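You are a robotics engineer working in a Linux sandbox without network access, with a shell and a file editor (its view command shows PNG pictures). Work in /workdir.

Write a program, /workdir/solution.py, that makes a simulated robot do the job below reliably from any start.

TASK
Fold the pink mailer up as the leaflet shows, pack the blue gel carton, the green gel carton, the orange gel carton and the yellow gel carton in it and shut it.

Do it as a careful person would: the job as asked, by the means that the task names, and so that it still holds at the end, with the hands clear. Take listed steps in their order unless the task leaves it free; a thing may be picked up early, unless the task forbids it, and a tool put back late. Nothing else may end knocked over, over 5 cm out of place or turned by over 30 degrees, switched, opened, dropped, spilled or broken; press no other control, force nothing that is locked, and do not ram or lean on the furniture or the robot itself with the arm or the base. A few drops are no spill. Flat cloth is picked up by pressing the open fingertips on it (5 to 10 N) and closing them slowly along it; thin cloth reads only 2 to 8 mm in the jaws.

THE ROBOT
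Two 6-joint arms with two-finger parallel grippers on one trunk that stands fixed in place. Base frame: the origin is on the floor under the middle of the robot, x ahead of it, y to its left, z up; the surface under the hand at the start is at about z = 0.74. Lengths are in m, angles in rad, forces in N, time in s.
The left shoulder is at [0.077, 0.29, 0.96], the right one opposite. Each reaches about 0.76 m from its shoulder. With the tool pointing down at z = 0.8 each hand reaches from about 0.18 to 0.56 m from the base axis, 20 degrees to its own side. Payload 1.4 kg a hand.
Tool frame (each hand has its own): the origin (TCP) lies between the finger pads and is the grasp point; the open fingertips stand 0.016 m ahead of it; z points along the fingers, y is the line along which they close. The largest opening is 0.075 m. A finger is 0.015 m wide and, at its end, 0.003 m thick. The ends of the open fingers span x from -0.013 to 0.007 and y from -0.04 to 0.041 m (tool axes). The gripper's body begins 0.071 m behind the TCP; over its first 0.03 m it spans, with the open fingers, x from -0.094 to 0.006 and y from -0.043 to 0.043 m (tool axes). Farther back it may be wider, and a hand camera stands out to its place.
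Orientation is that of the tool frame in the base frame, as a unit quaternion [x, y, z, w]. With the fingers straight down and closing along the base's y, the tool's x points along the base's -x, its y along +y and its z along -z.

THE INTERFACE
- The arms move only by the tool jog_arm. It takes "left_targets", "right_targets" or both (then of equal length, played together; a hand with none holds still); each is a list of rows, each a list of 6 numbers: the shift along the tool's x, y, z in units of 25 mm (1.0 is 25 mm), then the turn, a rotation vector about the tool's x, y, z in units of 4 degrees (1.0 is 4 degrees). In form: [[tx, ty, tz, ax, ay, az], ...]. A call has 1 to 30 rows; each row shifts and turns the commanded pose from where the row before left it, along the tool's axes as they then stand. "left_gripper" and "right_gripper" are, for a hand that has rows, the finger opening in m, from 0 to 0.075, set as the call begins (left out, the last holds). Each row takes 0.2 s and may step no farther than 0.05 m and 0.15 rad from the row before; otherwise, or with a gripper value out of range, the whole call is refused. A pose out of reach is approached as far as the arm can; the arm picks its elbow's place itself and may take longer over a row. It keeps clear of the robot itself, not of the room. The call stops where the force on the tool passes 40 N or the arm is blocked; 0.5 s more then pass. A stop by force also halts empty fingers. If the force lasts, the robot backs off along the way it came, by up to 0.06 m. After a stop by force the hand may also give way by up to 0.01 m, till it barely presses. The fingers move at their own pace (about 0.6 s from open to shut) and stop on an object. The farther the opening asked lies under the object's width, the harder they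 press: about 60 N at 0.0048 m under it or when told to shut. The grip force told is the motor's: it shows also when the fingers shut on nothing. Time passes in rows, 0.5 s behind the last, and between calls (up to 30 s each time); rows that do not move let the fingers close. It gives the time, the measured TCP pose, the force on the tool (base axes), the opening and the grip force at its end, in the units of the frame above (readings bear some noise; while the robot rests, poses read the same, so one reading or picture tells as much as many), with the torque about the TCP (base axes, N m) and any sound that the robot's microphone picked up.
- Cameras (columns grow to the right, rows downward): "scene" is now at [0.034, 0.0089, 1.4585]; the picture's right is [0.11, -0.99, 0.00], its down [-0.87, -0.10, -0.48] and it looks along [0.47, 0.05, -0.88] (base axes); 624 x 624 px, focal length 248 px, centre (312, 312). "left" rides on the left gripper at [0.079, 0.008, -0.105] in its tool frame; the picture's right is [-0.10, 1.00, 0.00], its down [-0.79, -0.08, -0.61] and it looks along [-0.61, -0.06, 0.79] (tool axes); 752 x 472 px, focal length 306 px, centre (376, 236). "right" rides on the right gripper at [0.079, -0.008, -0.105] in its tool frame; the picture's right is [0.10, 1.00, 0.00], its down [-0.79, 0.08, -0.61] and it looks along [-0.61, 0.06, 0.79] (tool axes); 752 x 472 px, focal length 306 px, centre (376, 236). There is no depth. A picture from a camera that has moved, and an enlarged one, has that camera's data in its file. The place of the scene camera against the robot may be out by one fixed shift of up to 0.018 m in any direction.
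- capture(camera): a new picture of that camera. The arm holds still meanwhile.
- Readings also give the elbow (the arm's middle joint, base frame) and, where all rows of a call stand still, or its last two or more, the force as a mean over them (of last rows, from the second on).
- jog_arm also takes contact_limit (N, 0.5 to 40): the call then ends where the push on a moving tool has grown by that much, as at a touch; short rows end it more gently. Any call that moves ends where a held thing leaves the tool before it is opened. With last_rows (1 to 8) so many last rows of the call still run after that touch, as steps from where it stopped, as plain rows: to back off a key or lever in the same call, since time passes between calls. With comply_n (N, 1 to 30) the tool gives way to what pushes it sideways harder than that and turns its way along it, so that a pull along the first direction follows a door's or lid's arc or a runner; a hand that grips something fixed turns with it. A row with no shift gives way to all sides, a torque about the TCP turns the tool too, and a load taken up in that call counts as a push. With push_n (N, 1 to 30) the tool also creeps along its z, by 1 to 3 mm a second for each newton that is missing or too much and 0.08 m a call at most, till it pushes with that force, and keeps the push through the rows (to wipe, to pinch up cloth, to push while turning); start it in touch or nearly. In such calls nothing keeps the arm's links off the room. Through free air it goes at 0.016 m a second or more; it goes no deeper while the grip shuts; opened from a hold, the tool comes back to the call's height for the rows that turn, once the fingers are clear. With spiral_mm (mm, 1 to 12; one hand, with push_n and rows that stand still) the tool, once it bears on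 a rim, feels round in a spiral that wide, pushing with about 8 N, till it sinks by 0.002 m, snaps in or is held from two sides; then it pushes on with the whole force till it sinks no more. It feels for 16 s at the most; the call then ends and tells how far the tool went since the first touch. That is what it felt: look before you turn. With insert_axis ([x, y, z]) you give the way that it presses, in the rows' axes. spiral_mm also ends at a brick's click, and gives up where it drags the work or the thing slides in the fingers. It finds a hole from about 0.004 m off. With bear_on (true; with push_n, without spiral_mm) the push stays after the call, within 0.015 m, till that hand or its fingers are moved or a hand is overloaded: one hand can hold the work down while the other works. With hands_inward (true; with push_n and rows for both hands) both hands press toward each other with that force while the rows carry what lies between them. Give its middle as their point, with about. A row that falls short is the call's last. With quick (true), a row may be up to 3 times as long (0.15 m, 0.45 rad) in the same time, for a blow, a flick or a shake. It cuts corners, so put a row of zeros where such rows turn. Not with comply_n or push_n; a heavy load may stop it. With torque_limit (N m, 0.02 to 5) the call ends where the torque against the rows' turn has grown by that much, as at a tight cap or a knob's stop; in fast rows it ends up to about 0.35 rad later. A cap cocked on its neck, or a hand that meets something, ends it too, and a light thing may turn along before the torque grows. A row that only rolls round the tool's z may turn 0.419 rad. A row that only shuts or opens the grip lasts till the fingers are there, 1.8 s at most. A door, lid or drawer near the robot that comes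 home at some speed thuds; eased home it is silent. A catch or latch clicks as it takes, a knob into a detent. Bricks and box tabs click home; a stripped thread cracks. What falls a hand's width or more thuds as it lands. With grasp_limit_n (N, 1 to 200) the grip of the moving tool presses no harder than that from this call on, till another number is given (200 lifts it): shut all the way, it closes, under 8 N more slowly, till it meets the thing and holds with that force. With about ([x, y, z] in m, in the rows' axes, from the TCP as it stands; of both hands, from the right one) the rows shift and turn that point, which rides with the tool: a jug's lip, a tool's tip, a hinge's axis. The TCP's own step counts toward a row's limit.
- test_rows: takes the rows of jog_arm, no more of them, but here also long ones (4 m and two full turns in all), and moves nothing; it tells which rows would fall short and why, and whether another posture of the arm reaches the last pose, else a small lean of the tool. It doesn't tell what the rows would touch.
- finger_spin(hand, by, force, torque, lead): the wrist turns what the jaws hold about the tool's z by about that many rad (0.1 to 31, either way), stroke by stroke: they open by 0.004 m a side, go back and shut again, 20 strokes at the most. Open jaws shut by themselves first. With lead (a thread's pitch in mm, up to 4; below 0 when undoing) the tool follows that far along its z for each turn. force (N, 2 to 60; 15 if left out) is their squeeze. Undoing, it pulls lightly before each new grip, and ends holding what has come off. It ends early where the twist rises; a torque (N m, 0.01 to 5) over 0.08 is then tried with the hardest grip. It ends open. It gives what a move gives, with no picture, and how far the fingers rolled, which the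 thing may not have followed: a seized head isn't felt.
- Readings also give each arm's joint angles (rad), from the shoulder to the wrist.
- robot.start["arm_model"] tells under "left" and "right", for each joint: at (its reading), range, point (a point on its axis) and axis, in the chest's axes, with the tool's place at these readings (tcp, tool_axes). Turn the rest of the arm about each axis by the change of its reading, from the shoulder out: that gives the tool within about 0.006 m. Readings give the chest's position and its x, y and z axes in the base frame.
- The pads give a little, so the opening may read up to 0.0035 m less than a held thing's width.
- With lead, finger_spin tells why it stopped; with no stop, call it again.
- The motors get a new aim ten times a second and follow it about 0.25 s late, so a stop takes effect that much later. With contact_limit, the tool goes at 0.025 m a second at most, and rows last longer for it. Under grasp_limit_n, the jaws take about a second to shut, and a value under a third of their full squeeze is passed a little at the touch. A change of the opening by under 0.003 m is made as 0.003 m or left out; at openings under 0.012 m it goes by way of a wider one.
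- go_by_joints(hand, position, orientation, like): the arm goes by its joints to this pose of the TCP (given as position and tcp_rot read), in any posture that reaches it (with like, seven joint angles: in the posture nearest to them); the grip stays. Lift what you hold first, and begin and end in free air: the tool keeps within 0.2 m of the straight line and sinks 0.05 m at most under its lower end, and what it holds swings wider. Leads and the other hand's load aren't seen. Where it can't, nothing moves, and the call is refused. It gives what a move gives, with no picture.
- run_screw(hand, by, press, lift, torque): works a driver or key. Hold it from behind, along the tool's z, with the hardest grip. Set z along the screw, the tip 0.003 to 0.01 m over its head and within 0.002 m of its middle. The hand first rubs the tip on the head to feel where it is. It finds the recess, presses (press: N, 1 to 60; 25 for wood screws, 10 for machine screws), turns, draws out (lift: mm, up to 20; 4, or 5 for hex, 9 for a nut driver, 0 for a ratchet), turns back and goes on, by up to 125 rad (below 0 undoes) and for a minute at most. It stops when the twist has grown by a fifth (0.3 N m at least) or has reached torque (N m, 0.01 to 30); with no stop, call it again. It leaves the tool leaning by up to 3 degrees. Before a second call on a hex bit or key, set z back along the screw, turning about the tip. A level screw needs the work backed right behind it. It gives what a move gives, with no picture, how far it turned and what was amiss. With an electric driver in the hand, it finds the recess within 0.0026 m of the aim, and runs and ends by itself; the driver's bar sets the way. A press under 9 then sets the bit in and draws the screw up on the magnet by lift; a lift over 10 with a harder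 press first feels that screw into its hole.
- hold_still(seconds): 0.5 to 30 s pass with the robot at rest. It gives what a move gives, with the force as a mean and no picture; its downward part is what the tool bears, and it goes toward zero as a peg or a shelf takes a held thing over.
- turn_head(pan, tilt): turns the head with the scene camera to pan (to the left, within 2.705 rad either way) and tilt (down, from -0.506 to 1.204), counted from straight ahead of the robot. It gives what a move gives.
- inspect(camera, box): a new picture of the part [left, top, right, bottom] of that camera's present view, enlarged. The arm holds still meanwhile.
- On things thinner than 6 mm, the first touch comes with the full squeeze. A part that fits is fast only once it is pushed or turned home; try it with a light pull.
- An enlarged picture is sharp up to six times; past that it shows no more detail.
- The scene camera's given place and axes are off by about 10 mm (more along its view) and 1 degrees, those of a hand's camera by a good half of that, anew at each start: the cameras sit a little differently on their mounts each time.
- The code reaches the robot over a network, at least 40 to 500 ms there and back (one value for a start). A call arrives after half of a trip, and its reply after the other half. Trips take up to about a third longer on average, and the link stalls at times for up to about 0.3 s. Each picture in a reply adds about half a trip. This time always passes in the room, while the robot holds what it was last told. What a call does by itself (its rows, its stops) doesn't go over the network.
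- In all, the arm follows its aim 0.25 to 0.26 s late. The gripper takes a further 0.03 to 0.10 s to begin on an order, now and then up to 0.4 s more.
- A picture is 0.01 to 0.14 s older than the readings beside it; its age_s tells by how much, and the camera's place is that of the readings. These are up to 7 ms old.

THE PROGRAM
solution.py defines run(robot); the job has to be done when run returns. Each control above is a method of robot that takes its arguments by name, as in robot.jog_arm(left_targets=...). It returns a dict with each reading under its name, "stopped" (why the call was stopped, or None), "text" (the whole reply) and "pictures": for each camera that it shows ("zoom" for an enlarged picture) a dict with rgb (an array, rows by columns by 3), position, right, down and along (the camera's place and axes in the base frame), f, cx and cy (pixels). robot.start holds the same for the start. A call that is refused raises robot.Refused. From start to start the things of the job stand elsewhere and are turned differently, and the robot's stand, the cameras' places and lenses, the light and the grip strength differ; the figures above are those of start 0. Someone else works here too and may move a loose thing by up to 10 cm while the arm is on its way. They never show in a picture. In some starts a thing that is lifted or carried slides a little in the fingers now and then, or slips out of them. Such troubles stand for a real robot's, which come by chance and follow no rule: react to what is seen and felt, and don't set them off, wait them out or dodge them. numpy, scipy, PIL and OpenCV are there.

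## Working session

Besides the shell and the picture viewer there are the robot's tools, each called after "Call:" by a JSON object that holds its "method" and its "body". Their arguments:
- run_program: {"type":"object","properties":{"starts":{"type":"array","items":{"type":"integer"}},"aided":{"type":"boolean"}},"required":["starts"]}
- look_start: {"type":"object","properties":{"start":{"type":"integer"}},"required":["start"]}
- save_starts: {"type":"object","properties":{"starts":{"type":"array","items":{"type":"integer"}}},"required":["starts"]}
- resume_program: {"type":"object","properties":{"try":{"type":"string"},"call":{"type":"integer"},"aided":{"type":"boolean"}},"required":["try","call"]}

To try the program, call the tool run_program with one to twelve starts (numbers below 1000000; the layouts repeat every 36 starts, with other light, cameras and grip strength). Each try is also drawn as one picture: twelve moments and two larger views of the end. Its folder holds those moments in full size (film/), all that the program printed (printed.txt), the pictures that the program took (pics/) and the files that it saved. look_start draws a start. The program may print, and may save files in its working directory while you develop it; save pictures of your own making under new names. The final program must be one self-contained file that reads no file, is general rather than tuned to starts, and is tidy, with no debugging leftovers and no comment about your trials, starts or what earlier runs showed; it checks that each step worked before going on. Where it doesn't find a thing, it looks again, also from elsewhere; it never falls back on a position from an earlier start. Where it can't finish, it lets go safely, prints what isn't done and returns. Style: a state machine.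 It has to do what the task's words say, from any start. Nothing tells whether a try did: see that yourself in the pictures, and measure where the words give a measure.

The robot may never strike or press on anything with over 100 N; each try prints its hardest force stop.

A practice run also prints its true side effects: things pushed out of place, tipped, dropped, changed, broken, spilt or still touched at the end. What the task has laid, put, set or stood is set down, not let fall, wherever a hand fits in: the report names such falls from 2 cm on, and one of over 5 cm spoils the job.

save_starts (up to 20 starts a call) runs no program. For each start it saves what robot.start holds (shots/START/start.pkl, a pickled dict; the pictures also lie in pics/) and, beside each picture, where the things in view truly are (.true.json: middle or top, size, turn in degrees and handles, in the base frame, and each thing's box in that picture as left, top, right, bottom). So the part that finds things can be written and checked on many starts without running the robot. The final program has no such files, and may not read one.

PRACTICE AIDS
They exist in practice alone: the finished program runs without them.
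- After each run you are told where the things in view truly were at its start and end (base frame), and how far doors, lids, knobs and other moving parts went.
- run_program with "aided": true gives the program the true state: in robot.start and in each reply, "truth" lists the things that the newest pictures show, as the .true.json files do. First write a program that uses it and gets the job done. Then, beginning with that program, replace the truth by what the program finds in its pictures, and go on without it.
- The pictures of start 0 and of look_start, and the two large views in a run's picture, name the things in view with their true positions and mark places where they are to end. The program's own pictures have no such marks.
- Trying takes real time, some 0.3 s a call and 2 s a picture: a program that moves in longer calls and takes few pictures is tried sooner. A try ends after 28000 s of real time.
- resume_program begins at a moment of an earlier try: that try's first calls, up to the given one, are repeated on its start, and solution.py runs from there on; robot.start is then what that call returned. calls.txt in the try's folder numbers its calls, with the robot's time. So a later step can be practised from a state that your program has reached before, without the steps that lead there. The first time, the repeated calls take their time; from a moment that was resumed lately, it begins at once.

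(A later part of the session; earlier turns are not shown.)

```bash
cd /workdir && wc -l src/* exp/* dev/*.py && cat src/00_head.py src/10_kin.py src/20_card.py
```

```text
    56 src/00_head.py
    68 src/10_kin.py
    97 src/20_card.py
   196 src/30_world.py
   137 src/35_tracks.py
   205 src/37_moves.py
   166 src/40_motion.py
     9 exp/a.py
    30 exp/cal1.py
    47 exp/common.py
    56 exp/pry.py
    43 exp/pry1.py
     9 exp/pry2.py
    51 dev/card0.py
   937 dev/core.py
    23 dev/f2.py
    11 dev/f3.py
    44 dev/feas.py
    14 dev/fit0.py
    14 dev/fmap.py
     6 dev/io0.py
   102 dev/lib0.py
    37 dev/mock.py
    13 dev/mont.py
    17 dev/t1.py
    45 dev/t2.py
    22 dev/t3.py
    14 dev/t4.py
    21 dev/t5.py
    17 dev/v1.py
  2507 total
"""Fold the pink mailer, pack the four gel cartons and shut it.

Lengths are in mm and angles in rad, unless a name or comment says otherwise.
"""
import cv2
import numpy as np
from scipy.ndimage import gaussian_filter1d, map_coordinates
from scipy.optimize import least_squares
from scipy.spatial.transform import Rotation

DEG = np.pi / 180
TABLE = 740.0
UP = np.array([0.0, 0.0, 1.0])


class Trouble(Exception):
    """A step could not be planned or did not work."""


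def turn(vector):
    """Rotation matrices of rotation vectors."""
    vector = np.asarray(vector, float)
    return Rotation.from_rotvec(vector.reshape(-1, 3)).as_matrix().reshape(vector.shape + (3,))


def turn_vector(matrix):
    """Rotation vectors of rotation matrices."""
    return Rotation.from_matrix(matrix.reshape(-1, 3, 3)).as_rotvec().reshape(matrix.shape[:-1])


def about(axis, angle):
    """Rotation matrices about the x (0), y (1) or z (2) axis."""
    angle = np.asarray(angle, float)
    i, j = (axis + 1) % 3, (axis + 2) % 3
    matrix = np.zeros(angle.shape + (3, 3))
    matrix[..., axis, axis] = 1
    matrix[..., i, i] = matrix[..., j, j] = np.cos(angle)
    matrix[..., j, i] = np.sin(angle)
    matrix[..., i, j] = -np.sin(angle)
    return matrix


def unit(vector):
    vector = np.asarray(vector, float)
    return vector / (np.linalg.norm(vector, axis=-1, keepdims=True) + 1e-12)


def tool_axes(z, x):
    """Tool orientation with the fingers along z and the x axis as near to x as can be."""
    z, x = unit(z), np.asarray(x, float)
    x = unit(x - z * (x * z).sum(-1, keepdims=True))
    return np.stack([x, np.cross(z, x), np.broadcast_to(z, x.shape)], -1)


def apply(matrix, vector):
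    return np.einsum('...ij,...j->...i', matrix, vector)
# ---------------------------------------------------------------- arm kinematics

UPPER_ARM, FOREARM, WRIST_LINK, SHOULDER_OUT, ELBOW_ZERO = 264.0, 252.2, 73.7, 20.0, 0.2402
WRIST_TO_TCP = np.array([44.0, 0.0, 166.6])
JOINT_LOW = np.array([-2.5, -1.536, 0.42, -1.536, -1.536, -2.059])
JOINT_HIGH = np.array([2.5, 2.059, 3.054, 1.536, 1.536, 2.059])
STIFFNESS = np.array([80.0, 80.0, 80.0, 10.0, 10.0, 10.0]) * 1000
TIP = np.array([0.0, 0.0, 16.0])


def arm_base(side):
    return np.array([60.0, 300.0 * side, 960.0])


def arm_chain(q, side):
    """Shoulder, elbow, the two wrist joints, the TCP and the tool axes at joint angles q."""
    swing, shoulder, elbow, bend, yaw, roll = np.moveaxis(np.asarray(q, float), -1, 0)
    pitch = shoulder + elbow + bend
    out = np.stack([np.cos(swing), np.sin(swing), 0 * swing], -1)
    points = [arm_base(side) + SHOULDER_OUT * out]
    for length, angle in ((UPPER_ARM, shoulder), (FOREARM, shoulder + elbow - ELBOW_ZERO), (WRIST_LINK, pitch)):
        points.append(points[-1] + length * (np.sin(angle)[..., None] * out + np.cos(angle)[..., None] * UP))
    axes = about(2, swing) @ about(1, pitch) @ about(0, -yaw) @ about(2, roll)
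    return points, points[-1] + axes @ WRIST_TO_TCP, axes


def tool_pose(q, side):
    return arm_chain(q, side)[1:]


def joints_for(tcp, axes, side):
    """Joint angles that give a tool pose; nan where it is out of reach."""
    wrist = tcp - axes @ WRIST_TO_TCP - arm_base(side)
    swing = np.arctan2(wrist[..., 1], wrist[..., 0])
    local = about(2, -swing) @ axes
    pitch = np.arctan2(local[..., 0, 2], local[..., 2, 2]) % (2 * np.pi)
    yaw = np.arcsin(np.clip(local[..., 1, 2], -1, 1))
    roll = np.arctan2(local[..., 1, 0], local[..., 1, 1])
    out = np.hypot(wrist[..., 0], wrist[..., 1]) - SHOULDER_OUT - WRIST_LINK * np.sin(pitch)
    up = wrist[..., 2] - WRIST_LINK * np.cos(pitch)
    cosine = (out ** 2 + up ** 2 - UPPER_ARM ** 2 - FOREARM ** 2) / (2 * UPPER_ARM * FOREARM)
    fold = np.where(abs(cosine) <= 1, np.arccos(np.clip(cosine, -1, 1)), np.nan)
    shoulder = np.arctan2(out, up) - np.arctan2(FOREARM * np.sin(fold), UPPER_ARM + FOREARM * np.cos(fold))
    elbow = fold + ELBOW_ZERO
    return np.stack([swing, shoulder, elbow, pitch - shoulder - elbow, yaw, roll], -1)


def spot_rates(q, side, spot):
    """How a spot of the tool moves with each joint (one row for each joint)."""
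    tcp, axes = tool_pose(q[..., None, :] + 1e-5 * np.eye(7, 6), side)
    places = tcp + apply(axes, spot)
    return (places[..., :6, :] - places[..., 6:, :]) / 1e-5


def joint_room(q):
    """How far the nearest joint is from its end; negative where q is not feasible."""
    return np.nan_to_num(np.minimum(q - JOINT_LOW, JOINT_HIGH - q).min(-1), nan=-1.0)


def gravity_load(q):
    """Rough torque (N m) that the arm's weight puts on each joint."""
    def energy(angles):
        (_, elbow, bend, wrist), _, axes = arm_chain(angles, 1)
        hand = wrist + axes @ np.array([8.0, 0.0, 75.0])
        return 9.81e-3 * (1.15 * elbow + 0.5 * bend + 0.8 * wrist + 0.7 * hand)[..., 2]
    q = np.asarray(q, float)[..., None, :]
    step = 1e-4 * np.eye(6)
    return (energy(q + step) - energy(q - step)) / 2e-4
# ---------------------------------------------------------------- the mailer
# Its own frame: u to the right, v from the front wall toward the lid, w up from the middle of the board.

BOARD = 2.8
HALF_DEPTH, HALF_WIDTH, WALL = 66.5, 108.3, 63.0
EAR_AT, WING_AT, LID_AT, TUCK_AT, LID_DEPTH = 105.0, 96.6, 129.5, 258.5, 129.0
EAR_SHAPE = [(105, 69.8), (163.5, 69.8), (167.2, 73.3), (167.2, 111.8), (142.2, 125.1), (105, 127.8)]
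WING_SHAPE = [(96.6, 131.8), (106.1, 133.8), (115.5, 138.9), (124.8, 147.3), (134.1, 158.4), (143.3, 174.2),
              (150.6, 187.2), (150.6, 233.5), (96.6, 251.9)]
TUCK_SHAPE = [(92.4, 258.5), (92.4, 293), (90, 303.5), (83, 311.5), (71, 315)]
SIDES = {1: 'right', -1: 'left'}


class Panel:
    """A rigid part of the blank: its outline when flat and the crease that joins it to its parent."""

    def __init__(self, parent, hinge, outward, outline):
        self.parent = parent
        self.hinge = np.array([*hinge, 0.0])
        self.outward = np.array([*outward, 0.0])
        self.axis = np.cross(self.outward, UP)
        outline = np.array(outline, float)
        edges = np.roll(outline, -1, 0) - outline
        if (outline[:, 0] * edges[:, 1] - outline[:, 1] * edges[:, 0]).sum() < 0:
            outline = outline[::-1]
            edges = np.roll(outline, -1, 0) - outline
        self.outline = np.c_[outline, np.zeros(len(outline))]
        self.normals = unit(np.c_[edges[:, 1], -edges[:, 0], np.zeros(len(outline))])
        self.offsets = (self.normals * self.outline).sum(1)
        self.middle = self.outline.mean(0)
        self.radius = np.linalg.norm(self.outline - self.middle, axis=1).max()


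def make_panels():
    def rectangle(u0, u1, v0, v1):
        return [(u0, v0), (u1, v0), (u1, v1), (u0, v1)]

    panels = {
        'base': Panel(None, (0, 0), (0, 1), rectangle(-HALF_WIDTH, HALF_WIDTH, -HALF_DEPTH, HALF_DEPTH)),
        'front': Panel('base', (0, -HALF_DEPTH), (0, -1), rectangle(-EAR_AT, EAR_AT, -LID_AT, -HALF_DEPTH)),
        'back': Panel('base', (0, HALF_DEPTH), (0, 1), rectangle(-EAR_AT, EAR_AT, HALF_DEPTH, LID_AT)),
        'lid': Panel('back', (0, LID_AT), (0, 1), rectangle(-WING_AT, WING_AT, LID_AT, TUCK_AT)),
        'tuck': Panel('lid', (0, TUCK_AT), (0, 1), TUCK_SHAPE + [(-u, v) for u, v in TUCK_SHAPE[::-1]])}
    for side, name in SIDES.items():
        for part, parent, at, shape in (
                ('front ear', 'front', EAR_AT, [(u, -v) for u, v in EAR_SHAPE]),
                ('back ear', 'back', EAR_AT, EAR_SHAPE),
                ('outer', 'base', HALF_WIDTH, rectangle(HALF_WIDTH, 171.3, -68, 68)),
                ('top', name + ' outer', 171.3, rectangle(171.3, 178.1, -64.4, 64.4)),
                ('inner', name + ' top', 178.1, [(178.1, -64.3), (238.9, -60.8), (238.9, 60.8), (178.1, 64.3)]),
                ('wing', 'lid', WING_AT, WING_SHAPE)):
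            panels[f'{name} {part}'] = Panel(parent, (side * at, 0), (side, 0), [(side * u, v) for u, v in shape])
    return panels


PANELS = make_panels()


class Mailer:
    """Where the mailer lies and how far each crease is folded."""

    def __init__(self, place, axes, angles=None):
        self.place, self.axes = np.array(place, float), axes
        self.angles = {**dict.fromkeys(PANELS, 0.0), **(angles or {})}
        self.frames = {'base': (self.place, axes)}
        for name, panel in PANELS.items():
            if panel.parent:
                origin, parent_axes = self.frames[panel.parent]
                own_axes = parent_axes @ about(int(panel.axis[0] == 0), panel.axis.sum() * self.angles[name])
                self.frames[name] = origin + (parent_axes - own_axes) @ panel.hinge, own_axes

    @classmethod
    def lying(cls, x, y, heading, angles=None):
        return cls((x, y, TABLE + BOARD / 2), about(2, heading), angles)

    @property
    def heading(self):
        return np.arctan2(self.axes[1, 0], self.axes[0, 0])

    def folded(self, angles):
        return Mailer(self.place, self.axes, {**self.angles, **angles})

    def point(self, name, flat):
        """Where points of a panel, given as on the flat blank, are now."""
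        origin, axes = self.frames[name]
        return origin + np.asarray(flat, float) @ axes.T

    def way(self, name, flat):
        return np.asarray(flat, float) @ self.frames[name][1].T

    def distance(self, name, points):
        """Distance of points from a panel's surface."""
        panel, (origin, axes) = PANELS[name], self.frames[name]
        normals = np.vstack([panel.normals, UP]) @ axes.T
        offsets = np.append(panel.offsets, 0) + normals @ origin
        values = normals.astype(points.dtype) @ points.T - offsets[:, None].astype(points.dtype)
        return np.hypot(np.maximum(values[:-1].max(0), 0), values[-1]) - BOARD / 2
```

```bash
cd /workdir && cat src/30_world.py src/35_tracks.py
```

```text
# ---------------------------------------------------------------- room for the arms
# An arm is a set of balls; the fingers, which have to work close to the card, get many small ones.

WANTED_ROOM, LEAST_ROOM = 12.0, 5.0


def finger_balls():
    balls = []
    for z, thickness, count in ((14.5, 3, 3), (11, 3.5, 3), (7, 4.3, 3), (2, 5, 4), (-4, 6.2, 4), (-11, 7.7, 4),
                                (-19, 9.8, 4), (-28, 12.5, 4), (-39, 16, 4), (-52, 21, 4), (-63, 22, 4)):
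        back = max(-7 - 1.04 * (16 - z), -92)
        for x in np.linspace(7 - thickness / 2, back + thickness / 2 + 1.5, count):
            balls.append((x, thickness / 2, z, thickness / 2))
    return np.array(balls)


FINE_FINGER = finger_balls()
ROUGH_FINGER = np.array([(0, 2, 10, 8), (-8, 3, -8, 15), (-10, 7, -36, 19), (-42, 7, -36, 17), (-10, 11, -60, 19),
                         (-45, 11, -60, 19), (-76, 11, -60, 17)], float)
PALM = np.array([(x, y, -86, 16) for x in (-78, -55, -32, -10) for y in (-28, 0, 28)]
                + [(-44, 0, -114, 31), (-44, 0, -140, 31), (-44, 0, -168, 37), (86, 0, -118, 23)]
                + [(x, 0, -126, 12) for x in (0, 20, 40, 60)], float)
LINKS = np.array([(0, 0.35, 45), (0, 0.6, 45), (0, 0.82, 48), (1, 0.0, 55), (1, 0.25, 45), (1, 0.45, 38),
                  (1, 0.62, 36), (1, 0.8, 36), (2, 0.0, 40), (2, 0.5, 38)])


def hand_balls(gap, finger=ROUGH_FINGER):
    """The hand's balls in the tool frame (x, y, z, radius), the fingers' first."""
    finger = finger + (0, gap / 2, 0, 0)
    return np.vstack([finger, finger * (1, -1, 1, 1), PALM])


def placed(balls, tcp, axes):
    middles = tcp[..., None, :] + balls[:, :3] @ np.swapaxes(axes, -1, -2)
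    return np.concatenate([middles, np.broadcast_to(balls[:, 3:], middles.shape[:-1] + (1,))], -1).astype('f4')


def link_balls(joints):
    joints, link = np.stack(joints, -2), LINKS[:, 0].astype(int)
    middles = joints[..., link, :] + LINKS[:, 1:2] * (joints[..., link + 1, :] - joints[..., link, :])
    return np.concatenate([middles, np.broadcast_to(LINKS[:, 2:], middles.shape[:-1] + (1,))], -1).astype('f4')


def arm_balls(q, side, gap):
    joints, tcp, axes = arm_chain(q, side)
    return np.concatenate([placed(hand_balls(gap), tcp, axes), link_balls(joints)], -2)


def card_room(mailer, balls, wanted, names=PANELS):
    """Free distance of each ball from the named panels and the table, exact up to the wanted one."""
    points, radii = np.ascontiguousarray(balls[..., :3]).reshape(-1, 3), balls[..., 3].ravel()
    result = points[:, 2] - TABLE
    for name in names:
        origin, axes = mailer.frames[name]
        near = np.flatnonzero(abs(points @ axes[:, 2].astype('f4') - np.float32(origin @ axes[:, 2]))
                              < radii + (wanted + BOARD))
        if len(near):
            result[near] = np.minimum(result[near], mailer.distance(name, points[near]))
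    return (result - radii).reshape(balls.shape[:-1])


def hand_room(mailer, tcp, axes, gap, wanted, touch=False, held=()):
    """Least free distance of the hand from the card and the table; the fingers may meet the held panels.

    With touch, the distance of a finger's part counts the more, the nearer that part is to the tip.
    """
    balls = hand_balls(gap, FINE_FINGER)
    fingers = 2 * len(FINE_FINGER)
    room = card_room(mailer, placed(balls[fingers:], tcp, axes), wanted).min(-1)
    free = room > 0
    finger_room = card_room(mailer, placed(balls[:fingers], tcp[free], axes[free]), wanted, PANELS.keys() - set(held))
    if touch:
        share = np.clip((np.linalg.norm(balls[:fingers, ::2] - TIP[::2], axis=1) - 8) / 75, 0, 1)
        least, enough = -1.3 + share * (LEAST_ROOM + 1.3), -0.8 + share * (WANTED_ROOM + 0.8)
        finger_room = LEAST_ROOM + (finger_room - least) * (WANTED_ROOM - LEAST_ROOM) / (enough - least)
    room[free] = np.minimum(room[free], finger_room.min(-1))
    return np.minimum(room, wanted)


def ball_room(balls, others, wanted):
    """Free distance of each ball from a set of other balls, exact up to the wanted one."""
    flat = balls.reshape(-1, 4)
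    low, high = (others[:, :3] - others[:, 3:]).min(0), (others[:, :3] + others[:, 3:]).max(0)
    near = np.flatnonzero(np.maximum(low - flat[:, :3], flat[:, :3] - high).max(1) < flat[:, 3] + wanted)
    result = np.full(len(flat), 1e3, 'f4')
    centre = others[0, :3]
    far = others[:, :3] - centre
    for part in np.array_split(near, 1 + len(near) * len(others) // 1000000):
        own = flat[part, :3] - centre
        squares = (own ** 2).sum(1)[:, None] + (far ** 2).sum(1) - 2 * own @ far.T
        result[part] = (np.sqrt(np.maximum(squares, 0)) - others[:, 3]).min(1, initial=1e3) - flat[part, 3]
    return result.reshape(balls.shape[:-1])


class Block:
    """An upright box that the arms keep away from."""

    def __init__(self, middle, size, heading=0.0):
        self.middle, self.half = np.array(middle, 'f4'), np.array(size, 'f4') / 2
        self.axes = about(2, heading).astype('f4')

    def room(self, balls):
        beyond = abs((balls[..., :3] - self.middle) @ self.axes) - self.half
        outside = np.maximum(beyond, 0)
        return np.sqrt(np.einsum('...i,...i', outside, outside)) - balls[..., 3]


TRUNK = [Block((30, 0, 820), (270, 860, 160)), Block((0, 0, 1200), (90, 90, 700)),
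         Block((60, 300, 940), (110, 110, 140)), Block((60, -300, 940), (110, 110, 140))]
ARM_GAP = 14.0


class Scene:
    """All that one arm has to keep clear of."""

    def __init__(self, mailer, blocks=(), other=None, load=None):
        self.mailer, self.blocks, self.other, self.load = mailer, list(blocks), other, load

    def outer_room(self, q, side, gap, wanted):
        """Least free distance from all but the card and the table."""
        balls = arm_balls(q, side, gap)
        room = np.min([block.room(balls[:, :-len(LINKS)]).min(1) for block in TRUNK], axis=0)
        for block in self.blocks:
            room = np.minimum(room, block.room(balls).min(1))
        if self.other is not None:
            room = np.minimum(room, ball_room(balls, self.other, wanted + ARM_GAP).min(1) - ARM_GAP)
        return room

    def room(self, q, side, gap, wanted):
        """Least free distance of the arm and its load in each posture of q, up to the wanted one."""
        joints, tcp, axes = arm_chain(q, side)
        rest = link_balls(joints)
        room = np.minimum(self.outer_room(q, side, gap, wanted), hand_room(self.mailer, tcp, axes, gap, wanted))
        if self.load is not None:
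            load = placed(self.load, tcp, axes)
            rest = np.concatenate([rest, load], 1)
            room = np.min([room] + [block.room(load).min(1) for block in TRUNK + self.blocks], axis=0)
        return np.minimum(room, card_room(self.mailer, rest, wanted).min(1))


JOINT_REACH = np.array([450.0, 500.0, 400.0, 260.0, 190.0, 90.0])


def joint_line(a, b, step=8.0):
    """Postures from a (left out) to b, so close that no part of the arm moves much over step between two."""
    count = int(np.linalg.norm((b - a) * JOINT_REACH) / step) + 1
    return a + (b - a) * np.arange(1, count + 1)[:, None] / count


def find_path(scene, side, gap, start, goal, room=20.0):
    """Corner postures of a free path between two postures (two trees grown toward each other, then shortened)."""
    ends = np.array([start, goal])
    end_room = scene.room(ends, side, gap, room)

    def free_part(a, b):
        line = joint_line(a, b)
        away = np.linalg.norm((line[:, None] - ends) * JOINT_REACH, axis=-1)
        needed = np.minimum(end_room - 1.5 + 0.1 * away, room - 0.01).min(1)
        blocked = np.flatnonzero(scene.room(line, side, gap, room) < needed)
        return (line, True) if not len(blocked) else (line[:blocked[0]], False)

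    def trace(tree, index):
        return [] if index < 0 else trace(tree, tree[1][index]) + [tree[0][index]]

    def grow(tree, target, limit):
        spans = np.linalg.norm((np.array(tree[0]) - target) * JOINT_REACH, axis=1)
        near = int(spans.argmin())
        share = min(1.0, limit / max(spans[near], 1e-6))
        line, whole = free_part(tree[0][near], tree[0][near] + share * (target - tree[0][near]))
        if len(line):
            tree[0].append(line[-1] if whole else line[len(line) // 2])
            tree[1].append(near)
        return len(line) > 0, whole and share == 1.0

    if free_part(start, goal)[1]:
        return [start, goal]
    random = np.random.default_rng(0)
    trees = ([start], [-1]), ([goal], [-1])
    for attempt in range(3000):
        tree, other = trees[attempt % 2], trees[1 - attempt % 2]
        centre = start + random.random() * (goal - start) if random.random() < 0.6 else tree[0][0]
        spread = random.choice([40, 100, 250]) / np.maximum(JOINT_REACH, 200)
        target = np.clip(centre + spread * random.normal(size=6), JOINT_LOW + 0.03, JOINT_HIGH - 0.03)
        if grow(tree, target, 150)[0] and grow(other, tree[0][-1], 1e9)[1]:
            break
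    else:
        raise Trouble('no free path for the arm')
    path = trace(trees[0], len(trees[0][0]) - 1) + trace(trees[1], len(trees[1][0]) - 1)[-2::-1]
    for _ in range(40):
        if len(path) < 3:
            break
        i, j = sorted(random.choice(len(path) - 1, 2, replace=False))
        a, b = (path[k] + random.random() * (path[k + 1] - path[k]) for k in (i, j))
        if free_part(a, b)[1]:
            path = path[:i + 1] + [a, b] + path[j + 1:]
    return path
# ---------------------------------------------------------------- tracks
# A track is a row of stations in the mailer's frame. Each station offers the same number of tool poses (ways); the
# planner picks one way for each station, changing between neighbouring ways only.

WANTED_JOINT_ROOM, LEAST_JOINT_ROOM = 0.3, 0.07


def tool_grid():
    """Orientations of a tool that points down or aslant, and for each its neighbours."""
    ways = []
    for tilt in np.arange(0, 73, 12) * DEG:
        for heading in np.linspace(0, 2 * np.pi, max(1, round(28 * np.sin(tilt))), endpoint=False):
            lean = turn(tilt * np.array([np.cos(heading), np.sin(heading), 0]))
            ways.append(lean @ about(2, np.arange(20) * np.pi / 10) @ about(1, np.pi))
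    ways = np.concatenate(ways)
    quaternions = Rotation.from_matrix(ways).as_quat().astype('f4')
    nearness = abs(quaternions @ quaternions.T)
    neighbours = np.argsort(-nearness, axis=1)[:, :13]
    apart = 2 * np.arccos(np.minimum(np.take_along_axis(nearness, neighbours, 1), 1))
    return ways, neighbours, 3 * apart ** 2


GRID, GRID_NEIGHBOURS, GRID_STEP_COST = tool_grid()


def at_origin(angles):
    return Mailer.lying(0, 0, 0, angles)


def shortfall(value, wanted, least):
    """0 from the wanted value up, 1 at the least one and infinite below it."""
    return np.where(value >= least, (np.maximum(wanted - value, 0) / (wanted - least)) ** 2, np.inf)


class Station:
    """Tool poses to choose from, the mailer's shape meanwhile and the force that the fingertips are to exert."""

    def __init__(self, mailer, tips, axes, gap=0.0, touch=True, held=(), force=None, cost=0.0, spot=None):
        self.mailer, self.gap, self.touch, self.held, self.force = mailer, gap, touch, held, force
        self.axes, self.spot = axes, spot
        self.tcp = tips - axes @ TIP
        self.cost = cost + self.hand_cost(mailer)

    def hand_cost(self, mailer):
        room = hand_room(mailer, self.tcp, self.axes, self.gap, WANTED_ROOM, self.touch, self.held)
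        return shortfall(room, WANTED_ROOM, LEAST_ROOM)


class Plan:
    """One arm's way along a track."""

    def __init__(self, track, side, ways, q, cost):
        self.track, self.side, self.ways, self.q, self.cost = track, side, ways, q, cost

    def balls(self):
        return np.concatenate([arm_balls(q, self.side, station.gap) for q, station in zip(self.q, self.track.stations)])


class Track:
    def __init__(self, stations, neighbours=None, step_cost=None, **facts):
        count = len(stations[0].tcp)
        self.stations, self.facts = stations, facts
        self.neighbours = np.arange(count)[:, None] if neighbours is None else neighbours
        self.step_cost = np.zeros(self.neighbours.shape) if step_cost is None else step_cost
        self.cost = self.pruned(np.array([station.cost for station in stations]))

    def pruned(self, cost):
        """The costs, with the ways ruled out that no chain through all stations uses."""
        for order in (range(len(cost)), range(len(cost) - 1, -1, -1)):
            for before, now in zip(order, order[1:]):
                cost[now][np.isinf(cost[before][self.neighbours]).all(1)] = np.inf
        return cost

    def solve(self, mailer, side, blocks=(), other=None):
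        """The cheapest plan for one arm with the mailer where it lies, or None."""
        cost, postures = self.cost.copy(), np.zeros(self.cost.shape + (6,))
        shift = mailer.place * (1, 1, 0)
        for k, station in enumerate(self.stations):
            ways = np.flatnonzero(np.isfinite(cost[k] + (cost[k - 1][self.neighbours].min(1) if k else 0)))
            postures[k, ways] = joints_for(station.tcp[ways] @ mailer.axes.T + shift,
                                           mailer.axes @ station.axes[ways], side)
            cost[k] += shortfall(joint_room(postures[k]), WANTED_JOINT_ROOM, LEAST_JOINT_ROOM)
            if np.isinf(cost[k]).all():
                return None
        cost, scene = self.pruned(cost), Scene(mailer, blocks, other)
        checked = np.zeros(cost.shape, bool)
        for breadth in (0.3, 1.0, 3.0, np.inf):
            through, ways = self.cheapest(cost)
            if ways is None or checked[np.arange(len(ways)), ways].all():
                break
            for k, station in enumerate(self.stations):
                new = np.flatnonzero(~checked[k] & (through[k] < through[k].min() + breadth))
                if len(new):
                    cost[k, new] += self.arm_cost(station, scene, side, postures[k, new])
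                    checked[k, new] = True
        through, ways = self.cheapest(cost)
        if ways is None:
            return None
        return Plan(self, side, ways, postures[np.arange(len(ways)), ways], through[0].min() / len(ways))

    @staticmethod
    def arm_cost(station, scene, side, q):
        """What it costs that the arm comes near things, or that the command for a push comes near its limits."""
        shape = scene.mailer.folded(station.mailer.angles)
        room = np.minimum(scene.outer_room(q, side, station.gap, WANTED_ROOM),
                          card_room(shape, link_balls(arm_chain(q, side)[0]), WANTED_ROOM).min(1))
        cost = shortfall(room, WANTED_ROOM, LEAST_ROOM)
        if station.force is not None:
            command = q + spot_rates(q, side, TIP) @ (scene.mailer.axes @ station.force) / STIFFNESS
            cost += shortfall(joint_room(command), 0.1, 0.04) + 2 * ((command - q) ** 2).sum(1)
            cost += shortfall(Scene(None).outer_room(command, side, station.gap, WANTED_ROOM), WANTED_ROOM, LEAST_ROOM)
        return cost

    def cheapest(self, cost):
        """The cost of the best chain through each way of each station, and the best chain."""
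        ahead, behind = cost.copy(), cost.copy()
        for k in range(1, len(cost)):
            behind[k] += (behind[k - 1][self.neighbours] + self.step_cost).min(1)
            ahead[-1 - k] += (ahead[-k][self.neighbours] + self.step_cost).min(1)
        if np.isinf(ahead[0]).all():
            return None, None
        ways = [ahead[0].argmin()]
        for k in range(1, len(cost)):
            near = self.neighbours[ways[-1]]
            ways.append(near[(ahead[k][near] + self.step_cost[ways[-1]]).argmin()])
        return ahead + behind - np.where(np.isinf(cost), 0, cost), np.array(ways)


def solve_pair(work, hold, mailer, side, blocks):
    """Plans for a working arm and for the other arm, which holds the mailer down; None if they don't fit together."""
    first, holder = work.solve(mailer, side, blocks), hold.solve(mailer, -side, blocks)
    if not (first and holder):
        return None
    pairs = [(first, hold.solve(mailer, -side, blocks, first.balls()))]
    if not pairs[0][1] or pairs[0][1].cost > holder.cost + 0.3:
        pairs.append((work.solve(mailer, side, blocks, holder.balls()), holder))
    return min((pair for pair in pairs if all(pair)), key=lambda pair: pair[0].cost + pair[1].cost, default=None)
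```

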